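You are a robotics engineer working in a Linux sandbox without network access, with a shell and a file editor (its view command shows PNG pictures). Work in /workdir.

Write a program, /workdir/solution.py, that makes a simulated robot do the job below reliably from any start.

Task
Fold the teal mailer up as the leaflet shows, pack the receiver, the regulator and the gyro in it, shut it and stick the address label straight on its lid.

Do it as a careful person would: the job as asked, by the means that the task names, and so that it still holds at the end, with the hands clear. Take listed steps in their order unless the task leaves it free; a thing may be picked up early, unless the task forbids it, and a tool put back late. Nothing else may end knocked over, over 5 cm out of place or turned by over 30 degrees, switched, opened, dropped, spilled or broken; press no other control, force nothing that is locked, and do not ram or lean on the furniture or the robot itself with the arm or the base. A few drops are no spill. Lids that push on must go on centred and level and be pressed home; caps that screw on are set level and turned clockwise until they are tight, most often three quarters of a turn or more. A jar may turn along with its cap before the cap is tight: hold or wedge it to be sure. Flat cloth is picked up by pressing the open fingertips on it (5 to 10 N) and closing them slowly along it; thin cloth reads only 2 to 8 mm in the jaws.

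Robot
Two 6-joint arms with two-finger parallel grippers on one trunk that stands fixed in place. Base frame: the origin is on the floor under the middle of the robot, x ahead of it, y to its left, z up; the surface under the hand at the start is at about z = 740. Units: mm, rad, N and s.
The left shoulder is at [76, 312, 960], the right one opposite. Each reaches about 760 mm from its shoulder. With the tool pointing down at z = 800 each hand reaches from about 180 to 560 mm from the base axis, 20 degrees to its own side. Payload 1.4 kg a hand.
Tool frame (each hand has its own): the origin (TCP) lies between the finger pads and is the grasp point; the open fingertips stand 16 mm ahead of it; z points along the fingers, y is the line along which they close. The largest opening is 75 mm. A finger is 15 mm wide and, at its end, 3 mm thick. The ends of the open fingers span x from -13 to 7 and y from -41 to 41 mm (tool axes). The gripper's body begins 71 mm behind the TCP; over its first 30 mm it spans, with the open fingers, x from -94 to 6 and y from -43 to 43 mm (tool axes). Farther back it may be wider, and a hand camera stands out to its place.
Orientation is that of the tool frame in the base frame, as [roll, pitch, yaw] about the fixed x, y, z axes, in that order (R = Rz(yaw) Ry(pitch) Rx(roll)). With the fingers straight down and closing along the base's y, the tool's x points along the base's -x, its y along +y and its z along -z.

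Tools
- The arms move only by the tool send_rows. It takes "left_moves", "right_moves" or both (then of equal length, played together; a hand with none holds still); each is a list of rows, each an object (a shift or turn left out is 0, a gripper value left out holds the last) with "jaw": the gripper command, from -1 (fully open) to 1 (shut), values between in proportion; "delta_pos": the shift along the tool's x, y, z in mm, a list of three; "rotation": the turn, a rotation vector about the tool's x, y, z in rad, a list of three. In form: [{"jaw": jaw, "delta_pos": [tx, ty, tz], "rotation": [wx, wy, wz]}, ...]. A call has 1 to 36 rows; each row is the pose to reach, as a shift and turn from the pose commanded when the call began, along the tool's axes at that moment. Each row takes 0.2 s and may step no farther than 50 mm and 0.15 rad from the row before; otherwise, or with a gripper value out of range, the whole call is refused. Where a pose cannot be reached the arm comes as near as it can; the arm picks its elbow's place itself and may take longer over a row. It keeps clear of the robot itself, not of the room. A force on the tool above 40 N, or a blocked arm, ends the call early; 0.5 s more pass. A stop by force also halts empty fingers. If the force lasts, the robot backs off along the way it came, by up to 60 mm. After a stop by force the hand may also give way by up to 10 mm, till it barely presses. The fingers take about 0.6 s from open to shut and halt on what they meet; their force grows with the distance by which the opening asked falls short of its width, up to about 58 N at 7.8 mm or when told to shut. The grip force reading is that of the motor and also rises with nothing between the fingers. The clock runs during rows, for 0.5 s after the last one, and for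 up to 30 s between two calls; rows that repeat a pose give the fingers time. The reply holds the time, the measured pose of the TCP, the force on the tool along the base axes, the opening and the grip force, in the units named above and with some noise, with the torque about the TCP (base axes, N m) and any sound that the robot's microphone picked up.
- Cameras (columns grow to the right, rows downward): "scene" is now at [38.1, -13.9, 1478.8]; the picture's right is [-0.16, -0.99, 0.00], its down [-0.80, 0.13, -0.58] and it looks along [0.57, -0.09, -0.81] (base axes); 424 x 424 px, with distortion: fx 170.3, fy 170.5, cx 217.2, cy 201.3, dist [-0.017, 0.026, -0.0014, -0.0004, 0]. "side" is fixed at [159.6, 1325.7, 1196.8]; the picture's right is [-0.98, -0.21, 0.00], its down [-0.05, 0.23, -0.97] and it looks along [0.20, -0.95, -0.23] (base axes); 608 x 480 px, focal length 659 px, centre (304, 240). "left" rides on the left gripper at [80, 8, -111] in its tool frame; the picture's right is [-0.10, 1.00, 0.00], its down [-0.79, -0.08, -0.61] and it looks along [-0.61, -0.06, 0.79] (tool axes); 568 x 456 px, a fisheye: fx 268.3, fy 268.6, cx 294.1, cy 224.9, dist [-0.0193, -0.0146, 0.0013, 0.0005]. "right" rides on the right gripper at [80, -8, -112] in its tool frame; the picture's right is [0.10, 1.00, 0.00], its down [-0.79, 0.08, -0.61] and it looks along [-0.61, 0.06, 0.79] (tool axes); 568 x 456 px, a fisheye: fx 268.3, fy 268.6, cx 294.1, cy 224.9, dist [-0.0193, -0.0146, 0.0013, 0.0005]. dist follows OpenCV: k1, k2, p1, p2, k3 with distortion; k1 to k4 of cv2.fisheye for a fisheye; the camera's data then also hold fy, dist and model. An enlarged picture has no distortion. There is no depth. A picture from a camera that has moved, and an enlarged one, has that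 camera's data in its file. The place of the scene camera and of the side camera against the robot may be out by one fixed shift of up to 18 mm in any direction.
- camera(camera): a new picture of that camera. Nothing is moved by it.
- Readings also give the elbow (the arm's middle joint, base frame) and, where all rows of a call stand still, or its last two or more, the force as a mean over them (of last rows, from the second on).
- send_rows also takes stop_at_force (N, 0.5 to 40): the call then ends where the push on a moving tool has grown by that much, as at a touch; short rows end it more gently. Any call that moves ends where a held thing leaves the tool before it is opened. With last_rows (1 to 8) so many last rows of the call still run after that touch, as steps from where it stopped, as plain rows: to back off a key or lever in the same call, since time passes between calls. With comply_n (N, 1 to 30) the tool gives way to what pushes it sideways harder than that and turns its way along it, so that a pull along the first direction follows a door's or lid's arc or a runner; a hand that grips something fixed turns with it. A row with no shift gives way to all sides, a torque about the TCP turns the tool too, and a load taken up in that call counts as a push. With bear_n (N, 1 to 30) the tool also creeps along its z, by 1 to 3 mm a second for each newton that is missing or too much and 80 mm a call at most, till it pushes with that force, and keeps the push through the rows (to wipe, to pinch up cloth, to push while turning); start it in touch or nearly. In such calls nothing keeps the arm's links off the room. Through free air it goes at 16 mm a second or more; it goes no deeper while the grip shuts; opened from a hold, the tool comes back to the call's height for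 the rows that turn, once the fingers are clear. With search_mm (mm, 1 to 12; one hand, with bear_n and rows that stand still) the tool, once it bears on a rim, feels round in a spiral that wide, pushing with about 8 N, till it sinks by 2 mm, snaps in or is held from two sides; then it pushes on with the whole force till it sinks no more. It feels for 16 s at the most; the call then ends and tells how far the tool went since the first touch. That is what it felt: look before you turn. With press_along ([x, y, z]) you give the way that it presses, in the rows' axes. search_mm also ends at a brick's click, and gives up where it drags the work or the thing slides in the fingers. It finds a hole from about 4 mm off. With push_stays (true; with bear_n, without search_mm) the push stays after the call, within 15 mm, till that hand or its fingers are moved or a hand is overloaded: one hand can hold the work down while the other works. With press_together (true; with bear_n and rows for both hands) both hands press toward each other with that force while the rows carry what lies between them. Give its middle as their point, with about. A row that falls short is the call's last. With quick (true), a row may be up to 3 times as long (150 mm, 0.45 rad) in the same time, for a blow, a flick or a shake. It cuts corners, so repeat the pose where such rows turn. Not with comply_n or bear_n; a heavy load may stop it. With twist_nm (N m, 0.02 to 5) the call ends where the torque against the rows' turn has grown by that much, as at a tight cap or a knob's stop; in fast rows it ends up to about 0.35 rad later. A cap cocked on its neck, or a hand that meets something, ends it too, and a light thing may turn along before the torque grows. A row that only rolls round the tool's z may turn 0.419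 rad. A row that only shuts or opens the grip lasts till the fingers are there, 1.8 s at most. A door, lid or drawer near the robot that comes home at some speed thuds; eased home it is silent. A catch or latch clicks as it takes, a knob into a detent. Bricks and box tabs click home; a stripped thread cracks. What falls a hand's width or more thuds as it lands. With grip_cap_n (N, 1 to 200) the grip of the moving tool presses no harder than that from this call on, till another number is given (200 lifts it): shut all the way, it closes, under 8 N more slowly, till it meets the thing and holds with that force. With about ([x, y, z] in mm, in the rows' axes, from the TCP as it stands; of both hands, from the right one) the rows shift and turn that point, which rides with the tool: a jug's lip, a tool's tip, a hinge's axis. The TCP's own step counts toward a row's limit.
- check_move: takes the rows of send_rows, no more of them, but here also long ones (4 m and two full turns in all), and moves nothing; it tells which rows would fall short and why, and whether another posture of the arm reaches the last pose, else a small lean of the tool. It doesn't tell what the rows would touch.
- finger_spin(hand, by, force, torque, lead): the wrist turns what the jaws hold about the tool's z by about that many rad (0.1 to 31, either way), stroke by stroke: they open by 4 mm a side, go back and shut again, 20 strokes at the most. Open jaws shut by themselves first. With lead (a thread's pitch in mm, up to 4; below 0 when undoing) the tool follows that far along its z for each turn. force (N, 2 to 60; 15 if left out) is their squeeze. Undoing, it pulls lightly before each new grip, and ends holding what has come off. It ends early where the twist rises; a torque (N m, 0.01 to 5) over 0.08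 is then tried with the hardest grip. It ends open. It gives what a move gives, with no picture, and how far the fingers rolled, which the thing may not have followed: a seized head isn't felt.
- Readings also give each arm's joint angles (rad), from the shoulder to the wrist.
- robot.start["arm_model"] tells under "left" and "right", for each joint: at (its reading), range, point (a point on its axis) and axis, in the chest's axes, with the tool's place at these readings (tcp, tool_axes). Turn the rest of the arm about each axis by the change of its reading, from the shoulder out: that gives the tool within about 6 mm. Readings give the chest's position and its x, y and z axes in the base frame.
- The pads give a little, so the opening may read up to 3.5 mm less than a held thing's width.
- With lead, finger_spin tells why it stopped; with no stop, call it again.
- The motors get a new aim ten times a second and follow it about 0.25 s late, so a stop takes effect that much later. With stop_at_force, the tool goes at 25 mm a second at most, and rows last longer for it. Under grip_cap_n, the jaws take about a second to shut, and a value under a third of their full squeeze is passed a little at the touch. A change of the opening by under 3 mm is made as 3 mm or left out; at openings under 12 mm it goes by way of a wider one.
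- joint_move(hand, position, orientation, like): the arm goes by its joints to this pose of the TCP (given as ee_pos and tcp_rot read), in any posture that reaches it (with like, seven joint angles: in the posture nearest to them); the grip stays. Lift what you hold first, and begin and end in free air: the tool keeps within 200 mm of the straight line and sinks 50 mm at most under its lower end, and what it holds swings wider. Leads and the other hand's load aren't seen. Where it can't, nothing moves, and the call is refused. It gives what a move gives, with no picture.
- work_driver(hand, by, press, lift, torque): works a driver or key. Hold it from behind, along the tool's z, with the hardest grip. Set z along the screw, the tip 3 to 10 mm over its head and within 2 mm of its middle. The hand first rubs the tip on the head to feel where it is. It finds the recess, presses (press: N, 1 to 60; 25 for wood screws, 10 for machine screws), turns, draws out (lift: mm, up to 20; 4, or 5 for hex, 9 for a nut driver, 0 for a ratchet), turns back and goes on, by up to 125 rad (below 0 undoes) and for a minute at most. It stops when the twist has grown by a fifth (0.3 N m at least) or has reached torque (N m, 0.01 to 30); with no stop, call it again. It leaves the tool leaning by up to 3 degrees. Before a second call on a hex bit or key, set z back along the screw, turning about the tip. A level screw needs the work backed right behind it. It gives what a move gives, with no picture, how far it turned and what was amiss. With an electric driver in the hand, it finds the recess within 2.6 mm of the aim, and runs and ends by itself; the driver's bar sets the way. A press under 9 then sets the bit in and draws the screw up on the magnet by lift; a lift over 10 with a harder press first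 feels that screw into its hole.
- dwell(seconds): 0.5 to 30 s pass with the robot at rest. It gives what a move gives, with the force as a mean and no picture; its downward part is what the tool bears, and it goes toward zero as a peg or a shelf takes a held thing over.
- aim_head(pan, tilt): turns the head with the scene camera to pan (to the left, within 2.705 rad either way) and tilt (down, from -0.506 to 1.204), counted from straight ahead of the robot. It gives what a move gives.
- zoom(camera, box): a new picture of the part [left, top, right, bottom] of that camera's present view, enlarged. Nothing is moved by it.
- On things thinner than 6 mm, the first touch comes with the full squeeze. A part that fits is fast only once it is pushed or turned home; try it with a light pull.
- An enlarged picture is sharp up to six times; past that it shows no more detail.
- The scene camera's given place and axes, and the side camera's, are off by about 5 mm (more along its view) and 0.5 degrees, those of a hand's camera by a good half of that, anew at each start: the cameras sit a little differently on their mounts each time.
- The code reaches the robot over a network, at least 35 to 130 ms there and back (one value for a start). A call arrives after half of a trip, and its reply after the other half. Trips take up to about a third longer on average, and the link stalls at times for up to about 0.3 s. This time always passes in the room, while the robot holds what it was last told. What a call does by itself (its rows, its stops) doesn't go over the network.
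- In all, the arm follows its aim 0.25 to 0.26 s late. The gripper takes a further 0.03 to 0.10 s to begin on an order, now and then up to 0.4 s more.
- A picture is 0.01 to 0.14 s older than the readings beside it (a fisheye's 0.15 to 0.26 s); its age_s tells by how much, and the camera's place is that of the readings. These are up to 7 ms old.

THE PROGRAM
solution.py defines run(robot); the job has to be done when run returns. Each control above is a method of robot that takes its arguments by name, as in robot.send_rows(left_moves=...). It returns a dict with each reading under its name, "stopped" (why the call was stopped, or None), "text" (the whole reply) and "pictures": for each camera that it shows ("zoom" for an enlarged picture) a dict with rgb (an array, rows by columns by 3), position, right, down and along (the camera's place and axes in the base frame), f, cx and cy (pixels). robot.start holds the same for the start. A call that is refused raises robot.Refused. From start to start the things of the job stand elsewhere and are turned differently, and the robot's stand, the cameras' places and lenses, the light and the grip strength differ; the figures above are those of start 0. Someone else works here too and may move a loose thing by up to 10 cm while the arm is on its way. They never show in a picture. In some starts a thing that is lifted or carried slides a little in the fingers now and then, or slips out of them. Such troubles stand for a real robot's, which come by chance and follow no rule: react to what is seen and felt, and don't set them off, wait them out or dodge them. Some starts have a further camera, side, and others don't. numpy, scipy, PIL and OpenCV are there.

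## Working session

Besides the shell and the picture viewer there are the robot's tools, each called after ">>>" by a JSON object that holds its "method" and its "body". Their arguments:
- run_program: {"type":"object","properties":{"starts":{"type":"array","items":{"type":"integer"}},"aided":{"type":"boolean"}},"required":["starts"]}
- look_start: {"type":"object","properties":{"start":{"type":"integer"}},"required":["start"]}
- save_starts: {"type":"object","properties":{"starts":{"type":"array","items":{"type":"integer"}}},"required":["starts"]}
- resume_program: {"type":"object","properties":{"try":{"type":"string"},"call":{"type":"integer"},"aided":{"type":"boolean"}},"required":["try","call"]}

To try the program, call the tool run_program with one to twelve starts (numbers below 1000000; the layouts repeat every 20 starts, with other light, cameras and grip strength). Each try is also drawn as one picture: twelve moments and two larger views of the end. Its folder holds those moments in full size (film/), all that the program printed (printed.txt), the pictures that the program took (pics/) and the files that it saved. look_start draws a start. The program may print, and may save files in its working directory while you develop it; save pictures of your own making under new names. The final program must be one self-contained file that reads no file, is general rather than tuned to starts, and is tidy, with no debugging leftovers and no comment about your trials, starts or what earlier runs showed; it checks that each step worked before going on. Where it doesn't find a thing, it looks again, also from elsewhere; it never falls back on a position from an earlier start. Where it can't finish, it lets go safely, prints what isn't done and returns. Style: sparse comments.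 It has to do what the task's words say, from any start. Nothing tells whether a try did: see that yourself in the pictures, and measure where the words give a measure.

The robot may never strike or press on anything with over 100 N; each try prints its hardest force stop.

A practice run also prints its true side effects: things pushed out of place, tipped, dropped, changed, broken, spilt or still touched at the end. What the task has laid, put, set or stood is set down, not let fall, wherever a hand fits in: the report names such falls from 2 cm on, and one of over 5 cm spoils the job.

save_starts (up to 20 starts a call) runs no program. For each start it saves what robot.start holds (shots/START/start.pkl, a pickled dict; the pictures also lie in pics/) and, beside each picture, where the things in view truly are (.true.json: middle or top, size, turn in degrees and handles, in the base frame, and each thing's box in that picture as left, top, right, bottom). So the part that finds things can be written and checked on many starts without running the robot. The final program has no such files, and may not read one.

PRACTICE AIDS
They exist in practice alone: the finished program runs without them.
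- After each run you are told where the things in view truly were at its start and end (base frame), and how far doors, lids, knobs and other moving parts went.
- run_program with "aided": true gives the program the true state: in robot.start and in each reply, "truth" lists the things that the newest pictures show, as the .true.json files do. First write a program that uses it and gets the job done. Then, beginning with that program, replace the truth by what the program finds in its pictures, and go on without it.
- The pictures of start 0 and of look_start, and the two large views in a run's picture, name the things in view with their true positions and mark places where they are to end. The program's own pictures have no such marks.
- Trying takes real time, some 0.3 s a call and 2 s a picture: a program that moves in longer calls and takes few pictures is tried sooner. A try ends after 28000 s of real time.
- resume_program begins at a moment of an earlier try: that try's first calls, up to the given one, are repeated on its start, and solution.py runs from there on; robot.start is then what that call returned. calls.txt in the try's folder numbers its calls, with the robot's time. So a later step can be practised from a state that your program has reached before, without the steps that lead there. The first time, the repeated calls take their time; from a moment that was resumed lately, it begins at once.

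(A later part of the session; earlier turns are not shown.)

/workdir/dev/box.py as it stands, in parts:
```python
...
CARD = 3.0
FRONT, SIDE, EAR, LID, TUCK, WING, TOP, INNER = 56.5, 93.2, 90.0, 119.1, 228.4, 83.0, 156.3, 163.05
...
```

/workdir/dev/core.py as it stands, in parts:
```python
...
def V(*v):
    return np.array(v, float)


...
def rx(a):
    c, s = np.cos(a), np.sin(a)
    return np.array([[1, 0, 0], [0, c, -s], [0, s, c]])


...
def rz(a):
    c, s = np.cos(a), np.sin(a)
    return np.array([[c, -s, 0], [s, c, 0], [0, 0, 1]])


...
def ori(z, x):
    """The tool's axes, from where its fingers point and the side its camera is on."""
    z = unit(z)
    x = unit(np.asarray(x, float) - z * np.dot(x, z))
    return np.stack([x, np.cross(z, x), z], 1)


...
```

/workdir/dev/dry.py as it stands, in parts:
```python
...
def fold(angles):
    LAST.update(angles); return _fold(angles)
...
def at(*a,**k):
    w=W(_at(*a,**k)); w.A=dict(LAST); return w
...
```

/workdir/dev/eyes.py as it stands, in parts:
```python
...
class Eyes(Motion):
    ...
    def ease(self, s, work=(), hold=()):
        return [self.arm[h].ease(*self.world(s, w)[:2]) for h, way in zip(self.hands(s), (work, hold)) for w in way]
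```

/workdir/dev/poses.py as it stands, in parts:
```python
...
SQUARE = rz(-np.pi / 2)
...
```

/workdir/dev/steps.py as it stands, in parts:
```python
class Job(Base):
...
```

```bash
cd /workdir; cat dev/dry.py dev/d4.py dev/rec.py dev/a5.py dev/a3.py; cat mont
```

```text
"""dry run: steps against a fake robot; prints the tightest clearances of each call"""
import sys; sys.path.insert(0,'/workdir/dev')
exec(open('/workdir/dev/geo.py').read())
from lay import truth
exec(open('/workdir/dev/sight.py').read()+open('/workdir/dev/poses.py').read()+open('/workdir/dev/eyes.py').read())
LAST={}
_fold=fold
def fold(angles):
    LAST.update(angles); return _fold(angles)
class W(tuple): pass
_S={}
def cloud(A):
    k=tuple(sorted((n,round(float(v))) for n,v in A.items()))
    if k not in _S:
        if 'flat' not in _S: _S['flat']=sheet({},5)
        F=_fold(A); P={n:v@F[n][0].T+F[n][1] for n,v in _S['flat'].items()}
        Q=np.vstack(list(P.values()))
        if 'tip' in A: c=V(0,-FRONT,0); Q=np.vstack([v if n.startswith('front') else (v-c)@rx(np.radians(A['tip'])).T+c for n,v in P.items()])
        _S[k]=(cKDTree(Q),np.concatenate([[n]*len(v) for n,v in P.items()]))
    return _S[k]
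def things(n):
    T=truth(n); P=np.array([T[k]['centre'] for k in ('receiver','regulator','gyro')]); d=np.linalg.svd(P[:,:2]-P[:,:2].mean(0))[2][0]; l=T['address label']; L=rz(np.radians(l['yaw']))
    B={'tray':(V(*P.mean(0)[:2],746),rz(np.arctan2(d[1],d[0])),V(125,70,6)),'feeder':(V(*l['centre'][:2],777.5)+L@V(0,48,0),L,V(60,59,37.5)),'label':(V(*l['centre']),L,V(42,35,1)),
       'leaflet':(V(LAY[n][0]+[365,366,295,335,333,295,358,322,335,365,338,330,320,312,322,327,335,375,345,318][n],LAY[n][1]-20,740)+ry(np.radians(35))@V(0,0,150),ry(np.radians(35)),V(2,250,150))}
    for k in ('receiver','regulator','gyro','sunscreen'):
        if k in T: B[k]=(V(*T[k]['centre']),rz(np.radians(T[k]['yaw'])),V(*T[k]['size'])/2)
    return B
def apart(P,B): return np.linalg.norm(np.maximum(np.abs((P-B[0])@B[1])-B[2],0),axis=1).min()
class Base(Eyes):
    verbose=True; slack=.6; picking=False
    def __init__(s,n):
        L=LAY[n]; s.B=things(n); s.truth=truth(n); s.angles={}; s.worst={}
        s.arm={h:Arm(h) for h in HANDS}; s.O,s.M=frame(*L); s.A={}; s.w={h:75 for h in HANDS}; s.time=0; s.rows=[]; s.draw=[]; s.wa={}; s.clicks=2
        for h,a in s.arm.items():
            a.q=a.goal=a.drive=a.ik(V(315,-250*a.sign,957),ori((0,0,-1),(-1,0,0)))[0]; a.sent=a.read=a.fk(a.q)
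    def pose(s,h): return s.aim(h)
    def locate(s,*a): return 0
    def see(s,*a): pass
    def lab(s,*a): pass
    def settle(s,*a): pass
    def pinches(s,*a): return True
    def hand_view(s,*a): pass
    def calibrate(s): return True
    def scene_view(s,*a): pass
    def survey(s):
        s.edge=min(P[...,0].min() for P in mailer(s.O,s.M,{})); g=np.stack(np.meshgrid(np.arange(s.edge+10,800,5),np.arange(-520,520,5),740.),-1).reshape(-1,3); ok=g[:,0]>s.B['leaflet'][0][0]-86
        for k,B in s.B.items():
            if k!='leaflet': ok|=(np.abs((g-B[0])@B[1])[:,:2]<B[2][:2]).all(1)
        s.taken=g[ok]
    def st(s,*a,**k): pass
    def mark(s): pass
    def lk(s,*a): pass
    def width(s,h): return s.w[h]
    def call(s,name,**k): s.time+=k.get('seconds',0)+.2
    def move(s,paths,*a,**k):
        n=max(len(w) for w in paths.values()); s.ways=None
        for i in range(n):
            s.wa=s.was[i] if getattr(s,'was',None) and i<len(s.was) else s.wa
            Motion.move(s,{h:[w[min(i,len(w)-1)]] for h,w in paths.items()},*a,**k)
        s.was=None; s.time+=.7; s.report(); return True
    def travel(s,*a,**k): Motion.travel(s,*a,**k); s.time+=.7; s.report(); return True
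    def play(s,steps,**k):
        n=len(next(iter(steps.values()))); s.time+=.2*n
        for i in range(n):
            D={}
            for h,seq in steps.items():
                a=s.arm[h]; q,jaw,F=seq[i]; a.q=a.goal=q; a.push=F
                if jaw is not None: s.w[h]=(1-jaw)*37.5
            if i==n-1 or i%3==2: s.look_over(list(steps),i==n-1)
        return True
    def look_over(s,hs,end):
        T,names=cloud({**s.A,**s.wa}); H={}; R=s.rows
        for h,a in s.arm.items():
            P=parts(a,a.q,s.w[h]); H[h]={n:(v-s.O)@s.M for n,v in P.items()}
            if h in hs:
                m=np.minimum(a.q-a.LOW,a.HIGH-a.q); R.append((h[0]+' m',np.degrees(m.min()),f'j{m.argmin()+1}')); R.append((h[0]+' elbow',np.degrees(a.q[2]-a.LOW[2]),''))
                d=a.q+a.give(a.q,a.push)
                R.append((h[0]+' plank',min(plank(np.vstack(list(x.values()))) for x in (P,parts(a,d,s.w[h]))),''))
                Q=np.vstack(list(P.values())); R+=[(h[0]+' obst '+k,apart(v,B),n) for k,B in s.B.items() if apart(Q[::20],B)<70 for n,v in P.items() if not(n=='finger' and (k=='label' or k=='tray' and s.picking))]
            for n,v in H[h].items():
                if s.O[2]>750: continue
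                if not end and s.wa: continue
                d,i=T.query(v,distance_upper_bound=14)
                for nm in set(names[i[d<14]]):
                    if n!='finger' or FINGERS: R.append((f'{h[0]} {n}:{nm}',d[d<14][names[i[d<14]]==nm].min()-1.5,''))
                R.append((f'{h[0]} {n}:table',v[:,2].min()+(15 if n=='finger' else 0),'') ) if n!='finger' or (h in hs and a.push[2]>-1) else None
        Q=T.data[::7]@s.M.T+s.O; R+=[('card '+k,apart(Q,B),'') for k,B in s.B.items() if s.O[2]<750]
        C={h:np.vstack(list(parts(a,a.q+a.give(a.q,a.push),s.w[h]).values())) for h,a in s.arm.items()}; R.append(('cgap',cKDTree(C['left'][::2]).query(C['right'][::2],distance_upper_bound=60)[0].min(),''))
        Ql=np.vstack(list(H['left'].values()))[::2]; R.append(('gap',cKDTree(Ql).query(np.vstack(list(H['right'].values()))[::2],distance_upper_bound=60)[0].min(),'')); s.H=H
    def report(s):
        f=sys._getframe(2)
        while f.f_code.co_name in ('go','fly','press','both'): f=f.f_back
        B={}
        for k,v,t in s.rows:
            if k not in B or v<B[k][0]: B[k]=(v,t)
        lim=lambda k: 18 if k.endswith(' m') else 40 if 'elbow' in k else 30 if 'plank' in k else 40 if k=='cgap' else 20 if k=='gap' or 'table' in k or 'obst' in k else 2 if 'finger' in k or 'card' in k else 9
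        o=' '.join(f'{k}={v:.0f}{t}' for k,(v,t) in B.items() if v<lim(k))
        for k,(v,t) in B.items():
            if v<lim(k)*s.slack and 'finger' not in k and v<s.worst.get(k,(999,))[0]: s.worst[k]=(v,t,f'{f.f_code.co_name}:{f.f_lineno}')
        if o and s.verbose: print(f'  {f.f_code.co_name}:{f.f_lineno}',o)
        s.rows=[]
    def sumup(s): o=' '.join(f'{k}={v:.0f}{t}@{w}' for k,(v,t,w) in s.worst.items()); s.worst={}; return o
    def pic(s,tag=''):
        ims=[]; T,_=cloud({**s.A,**s.wa})
        for A in (V([1,0,0],[0,-1,0],[0,0,1]),V([1,0,0],[0,0,-1],[0,-1,0]),V([0,1,0],[0,0,-1],[1,0,0])):
            im=np.full((330,420,3),255,np.uint8); L=[(T.data,(150,150,0))]+[(v,{'finger':(0,0,200),'cam':(0,160,0)}.get(n,(60,60,60) if k=='right' else (160,100,100))) for k in s.H for n,v in s.H[k].items() if n!='fore']
            Q=np.vstack([v@A.T for v,c in L]); C=np.vstack([np.tile(c,(len(v),1)) for v,c in L]); o=Q[:,2].argsort(); u=(Q[o,:2]*.85+[210,165 if A[2,2] else 310]).astype(int); ok=(u>=0).all(1)&(u<[420,330]).all(1)
            im[u[ok,1],u[ok,0]]=C[o][ok]; cv2.putText(im,tag,(3,12),0,.4,(0,0,0)); ims.append(im)
        s.draw.append(np.hstack(ims))
FINGERS='-f' in sys.argv
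exec(compile(open('/workdir/dev/steps.py').read(),'steps.py','exec'))
_at=at
def at(*a,**k):
    w=W(_at(*a,**k)); w.A=dict(LAST); return w
_go=Job.go
def go(s,sd,work=None,hold=None,**k):
    ws=work if isinstance(work,list) else [work]; s.was=[]; cur=s.wa
    for w in ws:
        A=getattr(w,'A',None)
        if A: cur={(n.replace('+','-') if sd<0 else n):v for n,v in A.items()}
        s.was.append(cur)
    LAST.clear(); return _go(s,sd,work,hold,**k)
Job.go=go
_grip=Job.grip
def grip(s,back,front=0,*a):
    w=_grip(s,back,front,*a); w.A['tip']=front; LAST['tip']=front; return w
Job.grip=grip
def done(b,**A): b.A.update({k.replace('_',' ').replace('P','+').replace('N','-'):v for k,v in A.items()}); b.wa={}; LAST.clear()

def spot(s,cam,colour,shape,centre,*a,**k):
    n={'green':'receiver','blue':'regulator','yellow':'gyro','white':'address label'}[colour]; t=s.truth[n]
    return V(*t['centre'][:2],centre[2]),rz(np.radians(t['yaw']))
Job.spot=spot
_put=Job.put; _pick=Job.pick
def pick(s,name,*a):
    s.B.pop(name); s.picking=True; s.width=lambda h:PARTS[name][1][1]; r=_pick(s,name,*a); s.picking=False; del s.width; return r
def put(s,name,*a):
    s.width=lambda h:PARTS[name][1][1]; _put(s,name,*a); del s.width; s.truth[name]['centre']=s.O
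Job.put=put; Job.pick=pick
def after(name,f):
    old=getattr(Job,name)
    def g(s,*a,**k):
        LAST.clear(); r=old(s,*a,**k); s.A.update(f(s,*a) or {}); s.wa={}; LAST.clear(); return r
    setattr(Job,name,g)
_cb=Job.press
def press(s,*a,**k):
    for w in k.get('work') if isinstance(k.get('work'),list) else []: w.A={}
    return _cb(s,*a,**k)
Job.press=press
after('choose_start',lambda s:{})
after('break_front',lambda s,sd:{'front':26,'back':53,'wing'+TAG[sd]:27})
after('crease_front',lambda s,*a:{'front':85}); after('crease_back',lambda s,*a:{'back':86})
after('fold_ear',lambda s,sd,w:{w+' ear'+TAG[sd]:86}); after('flatten_wing',lambda s,sd:{'wing'+TAG[sd]:0})
after('roll_side',lambda s,sd:WALLS[sd]); after('twist_wing',lambda s,sd:{'wing'+TAG[sd]:67}); after('squeeze_wing',lambda s,sd:{'wing'+TAG[sd]:98})
after('fold_tuck',lambda s,sd:{'tuck':57}); after('shut_lid',lambda s,sd:{'tuck':90,'lid':90,'back':90}); after('label_grasp',lambda *a:{})
Job.seat=(lambda old:lambda s,sd:old(s,sd) or True)(Job.seat)
from dry import *
import io,contextlib
for n in map(int,sys.argv[1].split(',')):
    b=Job(n); b.verbose=False; b.slack=.6; print('==',n,LAY[n],end=' ')
    for k in range(int(max(sys.argv[2]))+1):
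        with contextlib.redirect_stdout(io.StringIO()) as f: b.stage(k)
        o=b.sumup()+''.join(l for l in f.getvalue().replace('np.float64','').split('\n') if l.startswith('label'))
        if o and str(k) in sys.argv[2]: print('  ',k,o)
    print('   time',round(b.time))
"""recorded pictures of a run, with the calibration of that run"""
import sys; sys.path.insert(0,'/workdir/dev')
exec(open('/workdir/dev/geo.py').read()); exec(open('/workdir/dev/sight.py').read()+open('/workdir/dev/poses.py').read()+open('/workdir/dev/eyes.py').read())
import pickle,glob,re
class Rec:
    def __init__(s,run):
        s.L=pickle.load(open(f'/workdir/runs/{run}/log.pkl','rb')); f=max(glob.glob(f'/workdir/runs/{run}/state*.pkl'),key=lambda x:int(re.findall(r'state(\d+)',x)[0])); s.S=pickle.load(open(f,'rb')); s.n0=s.S['vars']['n']-len(s.L)
        s.arm={h:Arm(h) for h in HANDS}
        for h in HANDS: s.arm[h].cal=s.S['arm'][h]['cal']
    def views(s):
        T={}
        for i,(n,k,r) in enumerate(s.L):
            for t in r.get('truth',[]): T[t['name'].replace('teal mailer ','')]=t
            if n in('zoom','camera'): yield i+1+s.n0,(k['camera'] if n=='camera' else 'zoom'),dict(T)
    def cam(s,n):
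        nm,k,r=s.L[n-1-s.n0]; c=k['camera'] if nm=='camera' else 'zoom'; cam=camera_of(r['pictures'][c]); v=s.S['vars']
        if c in HANDS:
            a=s.arm[c]; j=n-1-s.n0
            while c+'_ee_pos' not in s.L[j][2]: j-=1
            r=s.L[j][2]; q=a.ik(V(*r[c+'_ee_pos']),Rotation.from_euler('xyz',r[c+'_tcp_rot']).as_matrix())[0]; p,R=a.eye(q)
            return sort_colours({**cam,'p':p+R@v['mount'][c][0],'R':R@v['mount'][c][1]})
        return sort_colours({**cam,'p':cam['p']+v['head'][:3],'R':turn(v['head'][3:])@cam['R']})
COL=np.uint8([(200,150,80),(60,60,60),(0,160,160),(0,200,0),(0,0,255),(255,255,0),(255,255,255)])
def over(cam,solid,box=None,k=4):
    U=np.vstack([project(cam,p).reshape(-1,2) for p in solid]); lo=np.maximum(U.min(0)-15,0).astype(int); hi=(U.max(0)+15).astype(int); ims=[]
    for im in (cam['rgb'],COL[cam['kinds']]):
        im=cv2.resize(np.ascontiguousarray(im[lo[1]:hi[1],lo[0]:hi[0]]),None,fx=k,fy=k,interpolation=cv2.INTER_NEAREST)
        for u in silhouette(cam,solid)[1]: cv2.circle(im,tuple(((u-lo)*k).astype(int)),1,(255,0,0),-1)
        ims.append(im)
    return np.hstack(ims)
def sheet_of(ims,cols=2):
    H=max(i.shape[0] for i in ims); W=max(i.shape[1] for i in ims); o=np.zeros((H*((len(ims)+cols-1)//cols),W*cols,3),np.uint8)
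    for j,i in enumerate(ims): o[j//cols*H:j//cols*H+i.shape[0],j%cols*W:j%cols*W+i.shape[1]]=i
    cv2.imwrite('/workdir/pics/a.png',o[...,::-1])
from rec import *
R=Rec(sys.argv[1]); st=pickle.load(open(glob.glob(f'/workdir/runs/{sys.argv[1]}/state{sys.argv[2]}.pkl')[0],'rb'))['vars']; O,M=st['O'],st['M']; print(O)
SHORT = {'front wall':'F','back wall':'B','lid':'L','right outer wall':'Ro','right wall top':'Rt','right inner wall':'Ri','left outer wall':'Lo','left wall top':'Lt','left inner wall':'Li','right front ear':'Rfe','left front ear':'Lfe','right back ear':'Rbe','left back ear':'Lbe','right lid wing':'Rw','left lid wing':'Lw','tuck flap':'T'}
for n in range(int(sys.argv[3]),int(sys.argv[4])+1):
    nm,k,r=R.L[n-1-R.n0]
    if 'left_ee_pos' not in r: continue
    o=''
    for h in HANDS:
        a=R.arm[h]; q=a.ik(V(*r[h+'_ee_pos']),Rotation.from_euler('xyz',r[h+'_tcp_rot']).as_matrix())[0]; p,Q=a.true(q); o+=f' {h[0]} {(M.T@(p+Q@TIP-O)).round()} F{(M.T@V(*r[h+"_force"])).round()} m{np.degrees(np.minimum(q-a.LOW,a.HIGH-q)).min():.0f}'
    print(n,r['clock'],o,' '.join(f"{SHORT[t['name'][12:]]}={t['now']:.0f}" for t in r.get('truth',[]) if 'now' in t and abs(t['now'])>1.5))
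from rec import *
R=Rec('082_start4'); ims=[]
for n,c,T in R.views():
    if n>180 and c=='left':
        name='receiver' if n<190 else 'gyro'; colour,size,_=PARTS[name]; cam=R.cam(n); centre=V(*T[name]['centre'][:2],744); shape=block(*size)
        shift,spin,score=search(cam,colour,[shape+centre],centre,120,range(0,180,10),2)
        place=lambda x:(centre+shift+V(*x[:2],0),rz(spin+x[2])); model=lambda x:[place(x)[0]+shape@place(x)[1].T]
        x,_,agree,share=fit(cam,colour,model,(4,4,.15),6); print(n,shift,np.degrees(spin),x[:2],np.degrees(x[2]),score,agree,share); ims.append(over(cam,model(x),k=3))
sheet_of(ims[:4])
#!/usr/bin/env python3
import sys,glob
from PIL import Image, ImageDraw
# mont run cols size n1 n2 ...   (numbers of pics, or all)
run=sorted(glob.glob(f'/workdir/runs/{int(sys.argv[1]):03d}_*'))[0] if sys.argv[1].isdigit() else sys.argv[1]
cols=int(sys.argv[2]); W=int(sys.argv[3]); fs=[]
for a in sys.argv[4:] or ['all']:
    if a=='all': fs+=[f for f in sorted(glob.glob(run+'/pics/*.png')) if '/000_' not in f]
    elif '-' in a and a.replace('-','').isdigit():
        lo,hi=map(int,a.split('-'))
        for n in range(lo,hi+1): fs+=sorted(glob.glob(run+f'/pics/{n:03d}_*.png'))
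    elif a.isdigit(): fs+=sorted(glob.glob(run+f'/pics/{int(a):03d}_*.png'))
    else: fs+=sorted(glob.glob(run+'/'+a))
ims=[Image.open(f).convert('RGB') for f in fs]
ims=[m.resize((W,int(m.size[1]*W/m.size[0])),Image.LANCZOS) for m in ims]
H=max(m.size[1] for m in ims); rows=(len(ims)+cols-1)//cols
o=Image.new('RGB',(W*min(cols,len(ims)),H*rows))
for i,(m,f) in enumerate(zip(ims,fs)):
    ImageDraw.Draw(m).text((3,3),f.split('/')[-1][:-4],fill=(255,0,0)); o.paste(m,((i%cols)*W,(i//cols)*H))
o.save('/workdir/pics/a.png'); print(o.size,len(ims))
```

```bash
cd /workdir; cat dev/a4.py; cat > dev/a6.py <<'E'
from dry import *
b=Job(0); b.M=SQUARE
def grip(back,front,wing,k):
    B,c=rx(np.radians(front)),V(0,-FRONT,0)
    Q,t=fold({'back':back,'wing+':wing})['wing+']
    R=B@Q@rz(np.radians(k))@ori((-1,0,0),(0,-1,0))
    return at(c+B@(Q@V(121,184,CARD/2)+t-c)+10*R[:,2],R)
for X in (380,400):
  for Y in (-40,0,40):
    b.O=V(X,Y,740)
    print(X,Y)
    for back,front in ((98,0),(54,60),(60,60),(58,46),(56,35)):
        print('  ',back,front,[round(b.ease(1,[grip(back,front,w,54)])[0]) for w in (30,10,0,-15,-25,-35)])
E
python3 dev/a6.py; ./sh 82 4 1 1; ./sh 82 4 3 4
```

```text
from dry import *
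b=Job(18)
def grip(a,w,k,out=0):
    Q,t=fold({'back':a,'wing+':w})['wing+']; R=Q@rz(np.radians(k))@ori((-1,0,0),(0,-1,0))
    return at(Q@V(116,184,1.5)+t-out*R[:,2],R)
for a in (90,97):
  for k in (38,50,60,70):
    o=f'a{a} k{k}:'
    for w,out in ((24,60),(24,0),(0,60),(0,0),(-15,0),(-27,0)):
        o+=f' | w{w}'; e=[]
        for x in (372,402):
            for y0,y1 in ((0,0),(85,-110)):
                r=[]
                for s,y in ((1,y0),(-1,y1)): b.O,b.M=V(x,y,740),SQUARE; r.append(b.ease(s,[grip(a,w,k,out)])[0])
                e.append(r)
        o+=' %d/%d'%tuple(np.min(e,0))
    print(o)
380 -40
   98 0 [43, 55, 43, 24, 13, 2]
   54 60 [26, 35, 41, 31, 20, 9]
   60 60 [18, 27, 32, 32, 21, 11]
   58 46 [40, 50, 45, 27, 16, 5]
   56 35 [54, 40, 30, 16, 6, -4]
380 0
   98 0 [46, 56, 50, 31, 19, 8]
   54 60 [29, 37, 42, 39, 28, 18]
   60 60 [21, 29, 34, 41, 30, 20]
   58 46 [42, 51, 51, 35, 23, 12]
   56 35 [57, 43, 34, 19, 9, -2]
380 40
   98 0 [50, 59, 56, 38, 26, 14]
   54 60 [33, 40, 45, 46, 35, 25]
   60 60 [26, 33, 37, 46, 37, 27]
   58 46 [46, 54, 54, 41, 30, 19]
   56 35 [59, 46, 38, 22, 11, -1]
400 -40
   98 0 [48, 54, 42, 23, 12, 1]
   54 60 [28, 38, 44, 29, 18, 8]
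   60 60 [20, 29, 35, 30, 20, 10]
   58 46 [43, 54, 44, 26, 15, 4]
   56 35 [54, 38, 28, 13, 2, -9]
400 0
   98 0 [50, 59, 49, 30, 18, 7]
   54 60 [31, 40, 45, 37, 26, 16]
   60 60 [23, 31, 37, 39, 28, 18]
   58 46 [46, 55, 50, 33, 22, 11]
   56 35 [56, 42, 32, 16, 5, -7]
400 40
   98 0 [54, 62, 55, 36, 24, 13]
   54 60 [35, 43, 48, 44, 33, 22]
   60 60 [28, 35, 40, 45, 35, 24]
   58 46 [49, 58, 53, 39, 28, 17]
   56 35 [57, 44, 35, 19, 7, -8]
start ((0.017246183904883708), 1, [257.7020454118367, -112.38150130171633, 740.0], 0)
[45] pried  r 83,182,45 d 4,1,1 F 8,0,7 w60 box 1,0,2 0 Rw=50
[46] free  r 112,184,53 d -1,-1,-1 F 0,0,-1 w60 box 1,0,2 0 Rw=22
[48] pinch  r 99,188,26 d 0,-1,-1 F -2,-2,-1 w3 box 1,0,2 0 Rw=55
[52] top  r 98,79,130 d 2,-4,-6 F 1,3,0 w3 box 0,-2,6 -1 t3 Rw=54 Lo=3 Lbe=-2 Lfe=3 B=61 L=4
[54] rest  r 101,133,97 d -2,4,2 F 0,-2,1 w3 box -7,2,1 -3 Rw=54 B=35 L=6
[55] carried  r 97,133,99 d 3,4,1 F 0,-4,0 w3 box -13,4,2 -4 Rw=52 L=5
  locate False [ 4.1 14. ] -3.6 {'back': 39} 254 0.94
[56] located  r 102,136,99 d 2,4,1 F 0,-4,0 w3 box 1,0,2 -0 Rw=52 L=5
[60] upright  r 104,18,116 d 3,1,1 F -2,3,4 w3 box -8,5,1 -3 Rw=37 L=3 B=94
[62] top  r 105,-66,204 d 5,2,-3 F -1,3,-1 w3 box -11,-24,51 -3 t61 Rw=26 F=61 Ro=2 B=52
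[66] free  r 170,-38,148 d 0,-2,2 F 0,0,0 box -7,8,1 -3 Rw=30
  locate False [8.4 6.8] -3.5 {'front': 27, 'back': 42} 253 0.9
[67] located  r 180,-35,148 d 0,-2,2 F 0,0,0 box 1,0,1 0 Rw=30
clock 126.6
[91] holds  l 171,-48,170 d -1,1,0 F 0,0,-1 w75 r -58,-59,35 d 2,1,3 F 0,0,19 w2 box 1,2,2 0 F=87 Rbe=-8 B=80 Rw=24
[93] shifted  l 195,-6,171 d -1,1,-1 F -1,0,0 w75 r -58,-58,35 d 2,0,3 F 1,1,16 w2 box 1,4,2 0 F=87 Rbe=-8 B=79 Rw=24
  locate False [ 4.8 -0.8] 0.2 {} 190 0.63
  locate True [-3.4 -0.7] 0.2 {} 181 0.62
[96] located  l 195,-6,171 d -1,1,-1 F -1,0,0 w75 box 1,4,2 0 F=87 Rbe=-8 B=79 Rw=24
[99] back  l 60,54,39 d -2,-9,-5 F 1,-1,2 box 1,3,1 0 Lbe=143 F=86 B=62
[100] free  l 157,13,82 d 0,1,2 F -1,2,0 box 1,3,2 0 F=86 Lbe=82
[102] stood  l 57,52,178 d -1,8,5 F -1,2,-1 box 1,3,2 0 t1 F=87 L=3 Rw=24 Rbe=-8 B=92
[103] free  l 201,1,171 d -1,-1,-1 F 0,2,0 box 1,3,2 0 F=86 Rbe=-8 B=85 Rw=24
[106] front  l 63,-39,27 d -1,8,4 F 3,0,1 box 1,3,2 0 Lfe=171 F=86 Lbe=82 B=85
[107] free  l 156,-35,85 d 1,0,-1 F -2,0,-2 box 1,3,2 0 F=86 Lfe=100 Lbe=82
[108] ears  l 156,-35,85 d 1,0,-1 F -2,0,-2 box 1,3,2 0 F=86 Lfe=100 Lbe=82
[111] pried  l 179,-2,49 d -14,2,11 F 8,0,5 w40 box 1,4,1 0 Li=35 F=86 Lt=15 Lbe=82 Lfe=100
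[112] free  l 204,0,62 d -2,0,1 F 0,0,-1 w40 box 1,4,2 0 F=86 Li=13 Lt=2 Lbe=82 Lfe=100
[114] under  l 223,-6,-1 d -13,2,6 F 6,-3,4 box 1,4,1 0 Li=12 F=86 Rbe=-8 B=85 Rw=24
[115] half  l 170,-4,78 d 0,0,-1 F 3,0,-1 box 2,4,1 -1 Li=38 F=86 Lt=17 Lo=22 Lfe=100 Lbe=82
[116] raised  l 80,-2,90 d 4,-2,-5 F 4,-2,1 box 2,4,1 -1 Li=25 Lt=10 F=86 Lo=90 Lfe=100 Lbe=90
[118] rolled  l 98,-10,27 d -2,3,6 F -1,0,2 w67 box 2,4,1 -1 Lfe=90 Lo=89 Lt=90 Li=61 Lbe=89 F=86
[121] shut  l 84,-6,25 d 6,-4,-5 F 4,-2,5 w18 box 2,4,1 -1 Lfe=89 Li=84 Lo=89 Lt=83 Lbe=89 F=86 B=84
[122] shut  l 89,-5,26 d 1,-5,-6 F -1,0,2 w9 box 1,5,2 0 Lfe=90 Li=111 Lo=90 Lt=69 Lbe=90 F=86 B=84
[124]  ! heard: click, click
[124] slid  l 90,-9,9 d 0,-1,4 F -1,1,12 w10 box 1,5,1 0 Lfe=90 Lo=90 Li=100 Lt=80 Lbe=90 F=86 B=86
[126] let go  l 85,-5,78 d 1,-3,0 F -2,1,-1 box 1,4,2 0 t1 Lt=80 Li=99 Lfe=90 Lo=90 F=87 Lbe=90
[127] pressed  l 89,-11,62 d -3,5,4 F 0,-2,23 box 1,4,1 0 Lt=94 Lfe=90 Li=87 Lo=90 F=86 Lbe=90
  locate False [ 2.3 -1.4] -0.1 {} 294 0.94
[132] located  r 230,-41,168 d -1,-1,2 F -1,-2,0 box 1,1,1 0 Rw=24 Lt=92 Lfe=90 Lo=90
clock 292.9
[135] holds  r 230,-40,169 d -1,-2,1 F -1,-2,-2 l -60,-60,34 d 4,2,4 F 1,0,16 w2 box 0,0,2 0 Lfe=90 Li=87 Lt=92 Lo=90 F=87 Lbe=90 B=88 Rw=24
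[137] shifted  r 356,-39,169 d -1,-1,1 F -1,-1,-1 l -62,-63,32 d 6,5,6 F 0,-1,17 w2 box -3,-2,2 0 Lfe=90 Li=87 Lt=92 Lo=90 F=88 Lbe=90 B=88
  locate False [-3.   3.4] 0.4 {} 230 0.94
[138] located  r 360,-38,169 d -1,-1,1 F -1,-1,-1 box 0,1,2 -0 Lfe=90 Li=87 Lt=92 Lo=90 F=88 Lbe=90 B=88
[141] back  r 58,47,33 d 0,-3,1 F 0,-1,0 box 0,1,2 -0 Rbe=170 Lfe=90 Li=87 Lt=92 Lo=90 F=88 B=88 Rw=24 Lbe=90
[142] free  r 156,16,84 d 1,-2,0 F 0,0,-2 box 0,1,2 -0 Lfe=90 Li=87 Lt=92 Lo=90 F=88 Rw=24 Lbe=90
[145] front  r 62,-40,27 d 0,9,5 F 1,1,0 box 0,1,2 -0 Rfe=169 Lfe=90 Li=87 Lt=92 Lo=90 F=88 Rbe=99 Lbe=90
[146] free  r 158,-33,84 d 0,-1,0 F -2,0,-1 box 0,1,2 -0 Lfe=90 Li=87 Lt=92 Lo=90 F=88 Lbe=90 Rfe=98
[149] back  r 122,94,120 d 1,0,0 F 2,-3,0 box 0,2,1 1 Rw=-27 Lfe=90 Li=87 Lt=92 Lo=90 F=88 Lbe=90 Rbe=99 L=-8 B=85
[150] free  r 140,10,128 d 1,-1,-1 F -1,3,0 box 0,2,2 1 Lfe=90 Li=87 Lt=92 Lo=90 F=88 Rw=-3 Lbe=90 Rfe=98 Rbe=99 B=88
[151] ears  r 140,10,128 d 1,-1,-1 F -1,3,0 box 0,2,2 1 Lfe=90 Li=87 Lt=92 Lo=90 F=88 Rw=-3 Lbe=90 Rfe=98 Rbe=99 B=88
[154] pried  r 160,-4,54 d 4,4,7 F 7,-2,2 w40 box -1,2,2 1 Ri=48 Lfe=90 Rt=12 Li=87 Lt=92 Lo=90 F=88 Ro=7 Rfe=98 Lbe=90
[155] free  r 202,0,64 d 0,0,-1 F -1,0,-1 w40 box -1,2,2 1 Lfe=90 Li=87 Lt=92 Lo=90 F=88 Ri=22 Lbe=90 Rw=-4
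[157] under  r 220,-3,2 d -10,-1,3 F 6,-1,6 box -1,2,2 1 Ri=21 Lfe=90 Li=87 Lt=92 Lo=90 F=88 Lbe=90 B=88
[158] half  r 168,-2,81 d 2,-2,-4 F 2,0,-2 box -1,2,2 1 Ri=41 Lfe=90 Li=87 Lt=92 Lo=90 F=88 Rt=10 Lbe=90 Ro=26 Rw=-4
[159] raised  r 77,-1,92 d 8,-3,-7 F 2,-2,0 box -1,2,2 1 Ri=34 Rt=7 Lfe=90 Li=87 Lt=92 Lo=90 F=88 Ro=90 Rfe=98 Rw=-4
[161] rolled  r 97,-12,28 d -1,6,5 F 0,0,3 w66 box -1,2,2 1 Rfe=90 Ro=89 Rt=98 Ri=52 Lfe=90 Rbe=90 Li=87 Lt=92 Lo=90 F=88
[164] shut  r 83,-6,23 d 7,-4,-3 F 3,-1,6 w18 box -1,2,1 1 Rfe=89 Ri=84 Ro=89 Rt=83 Lfe=90 Rbe=89 Li=87 Lt=92 Lo=90 F=88
[165] shut  r 87,-6,24 d 3,-4,-4 F -1,0,1 w9 box -1,3,2 1 t1 Rfe=90 Ri=110 Ro=90 Rt=70 Lfe=90 Rbe=90 Li=87 Lt=92 Lo=90 F=88
[167]  ! heard: click, click
[167] slid  r 88,-9,9 d 2,-1,4 F -2,2,11 w10 box -1,3,1 1 Rfe=90 Ro=90 Ri=100 Lfe=90 Rt=80 Rbe=90 Li=87 Lt=92 Lo=90 F=88
[169] let go  r 84,-8,76 d 2,0,2 F 2,-2,0 box -1,2,3 1 t1 Rt=81 Lfe=90 Ri=98 Ro=90 Rfe=90 Li=87 Lt=92 Lo=90 F=89 Rbe=90
[170] pressed  r 86,-11,62 d 0,5,4 F -1,0,23 box -1,2,1 1 Rt=94 Lfe=90 Ri=86 Ro=90 Rfe=90 Li=87 Lt=92 Lo=90 Rbe=90 F=88
[174] shifted  r 112,-41,174 d 0,0,-4 F 0,0,0 l -59,-61,34 d 3,3,4 F 1,0,16 w2 box -2,0,3 0 t1 Lfe=90 Li=87 Lt=92 Lo=90 F=89 Lbe=90 Rw=-4 B=89 Rt=93
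  locate False [-0.7  2.1] 0.8 {} 257 0.94
[178] located  r 231,-44,169 d 1,1,1 F -1,-1,0 box 0,0,1 -1 Rw=-3 Rt=93 Lt=92 Rfe=90 Ro=90 Lfe=90 Lo=90 Ri=86
clock 416.4
```

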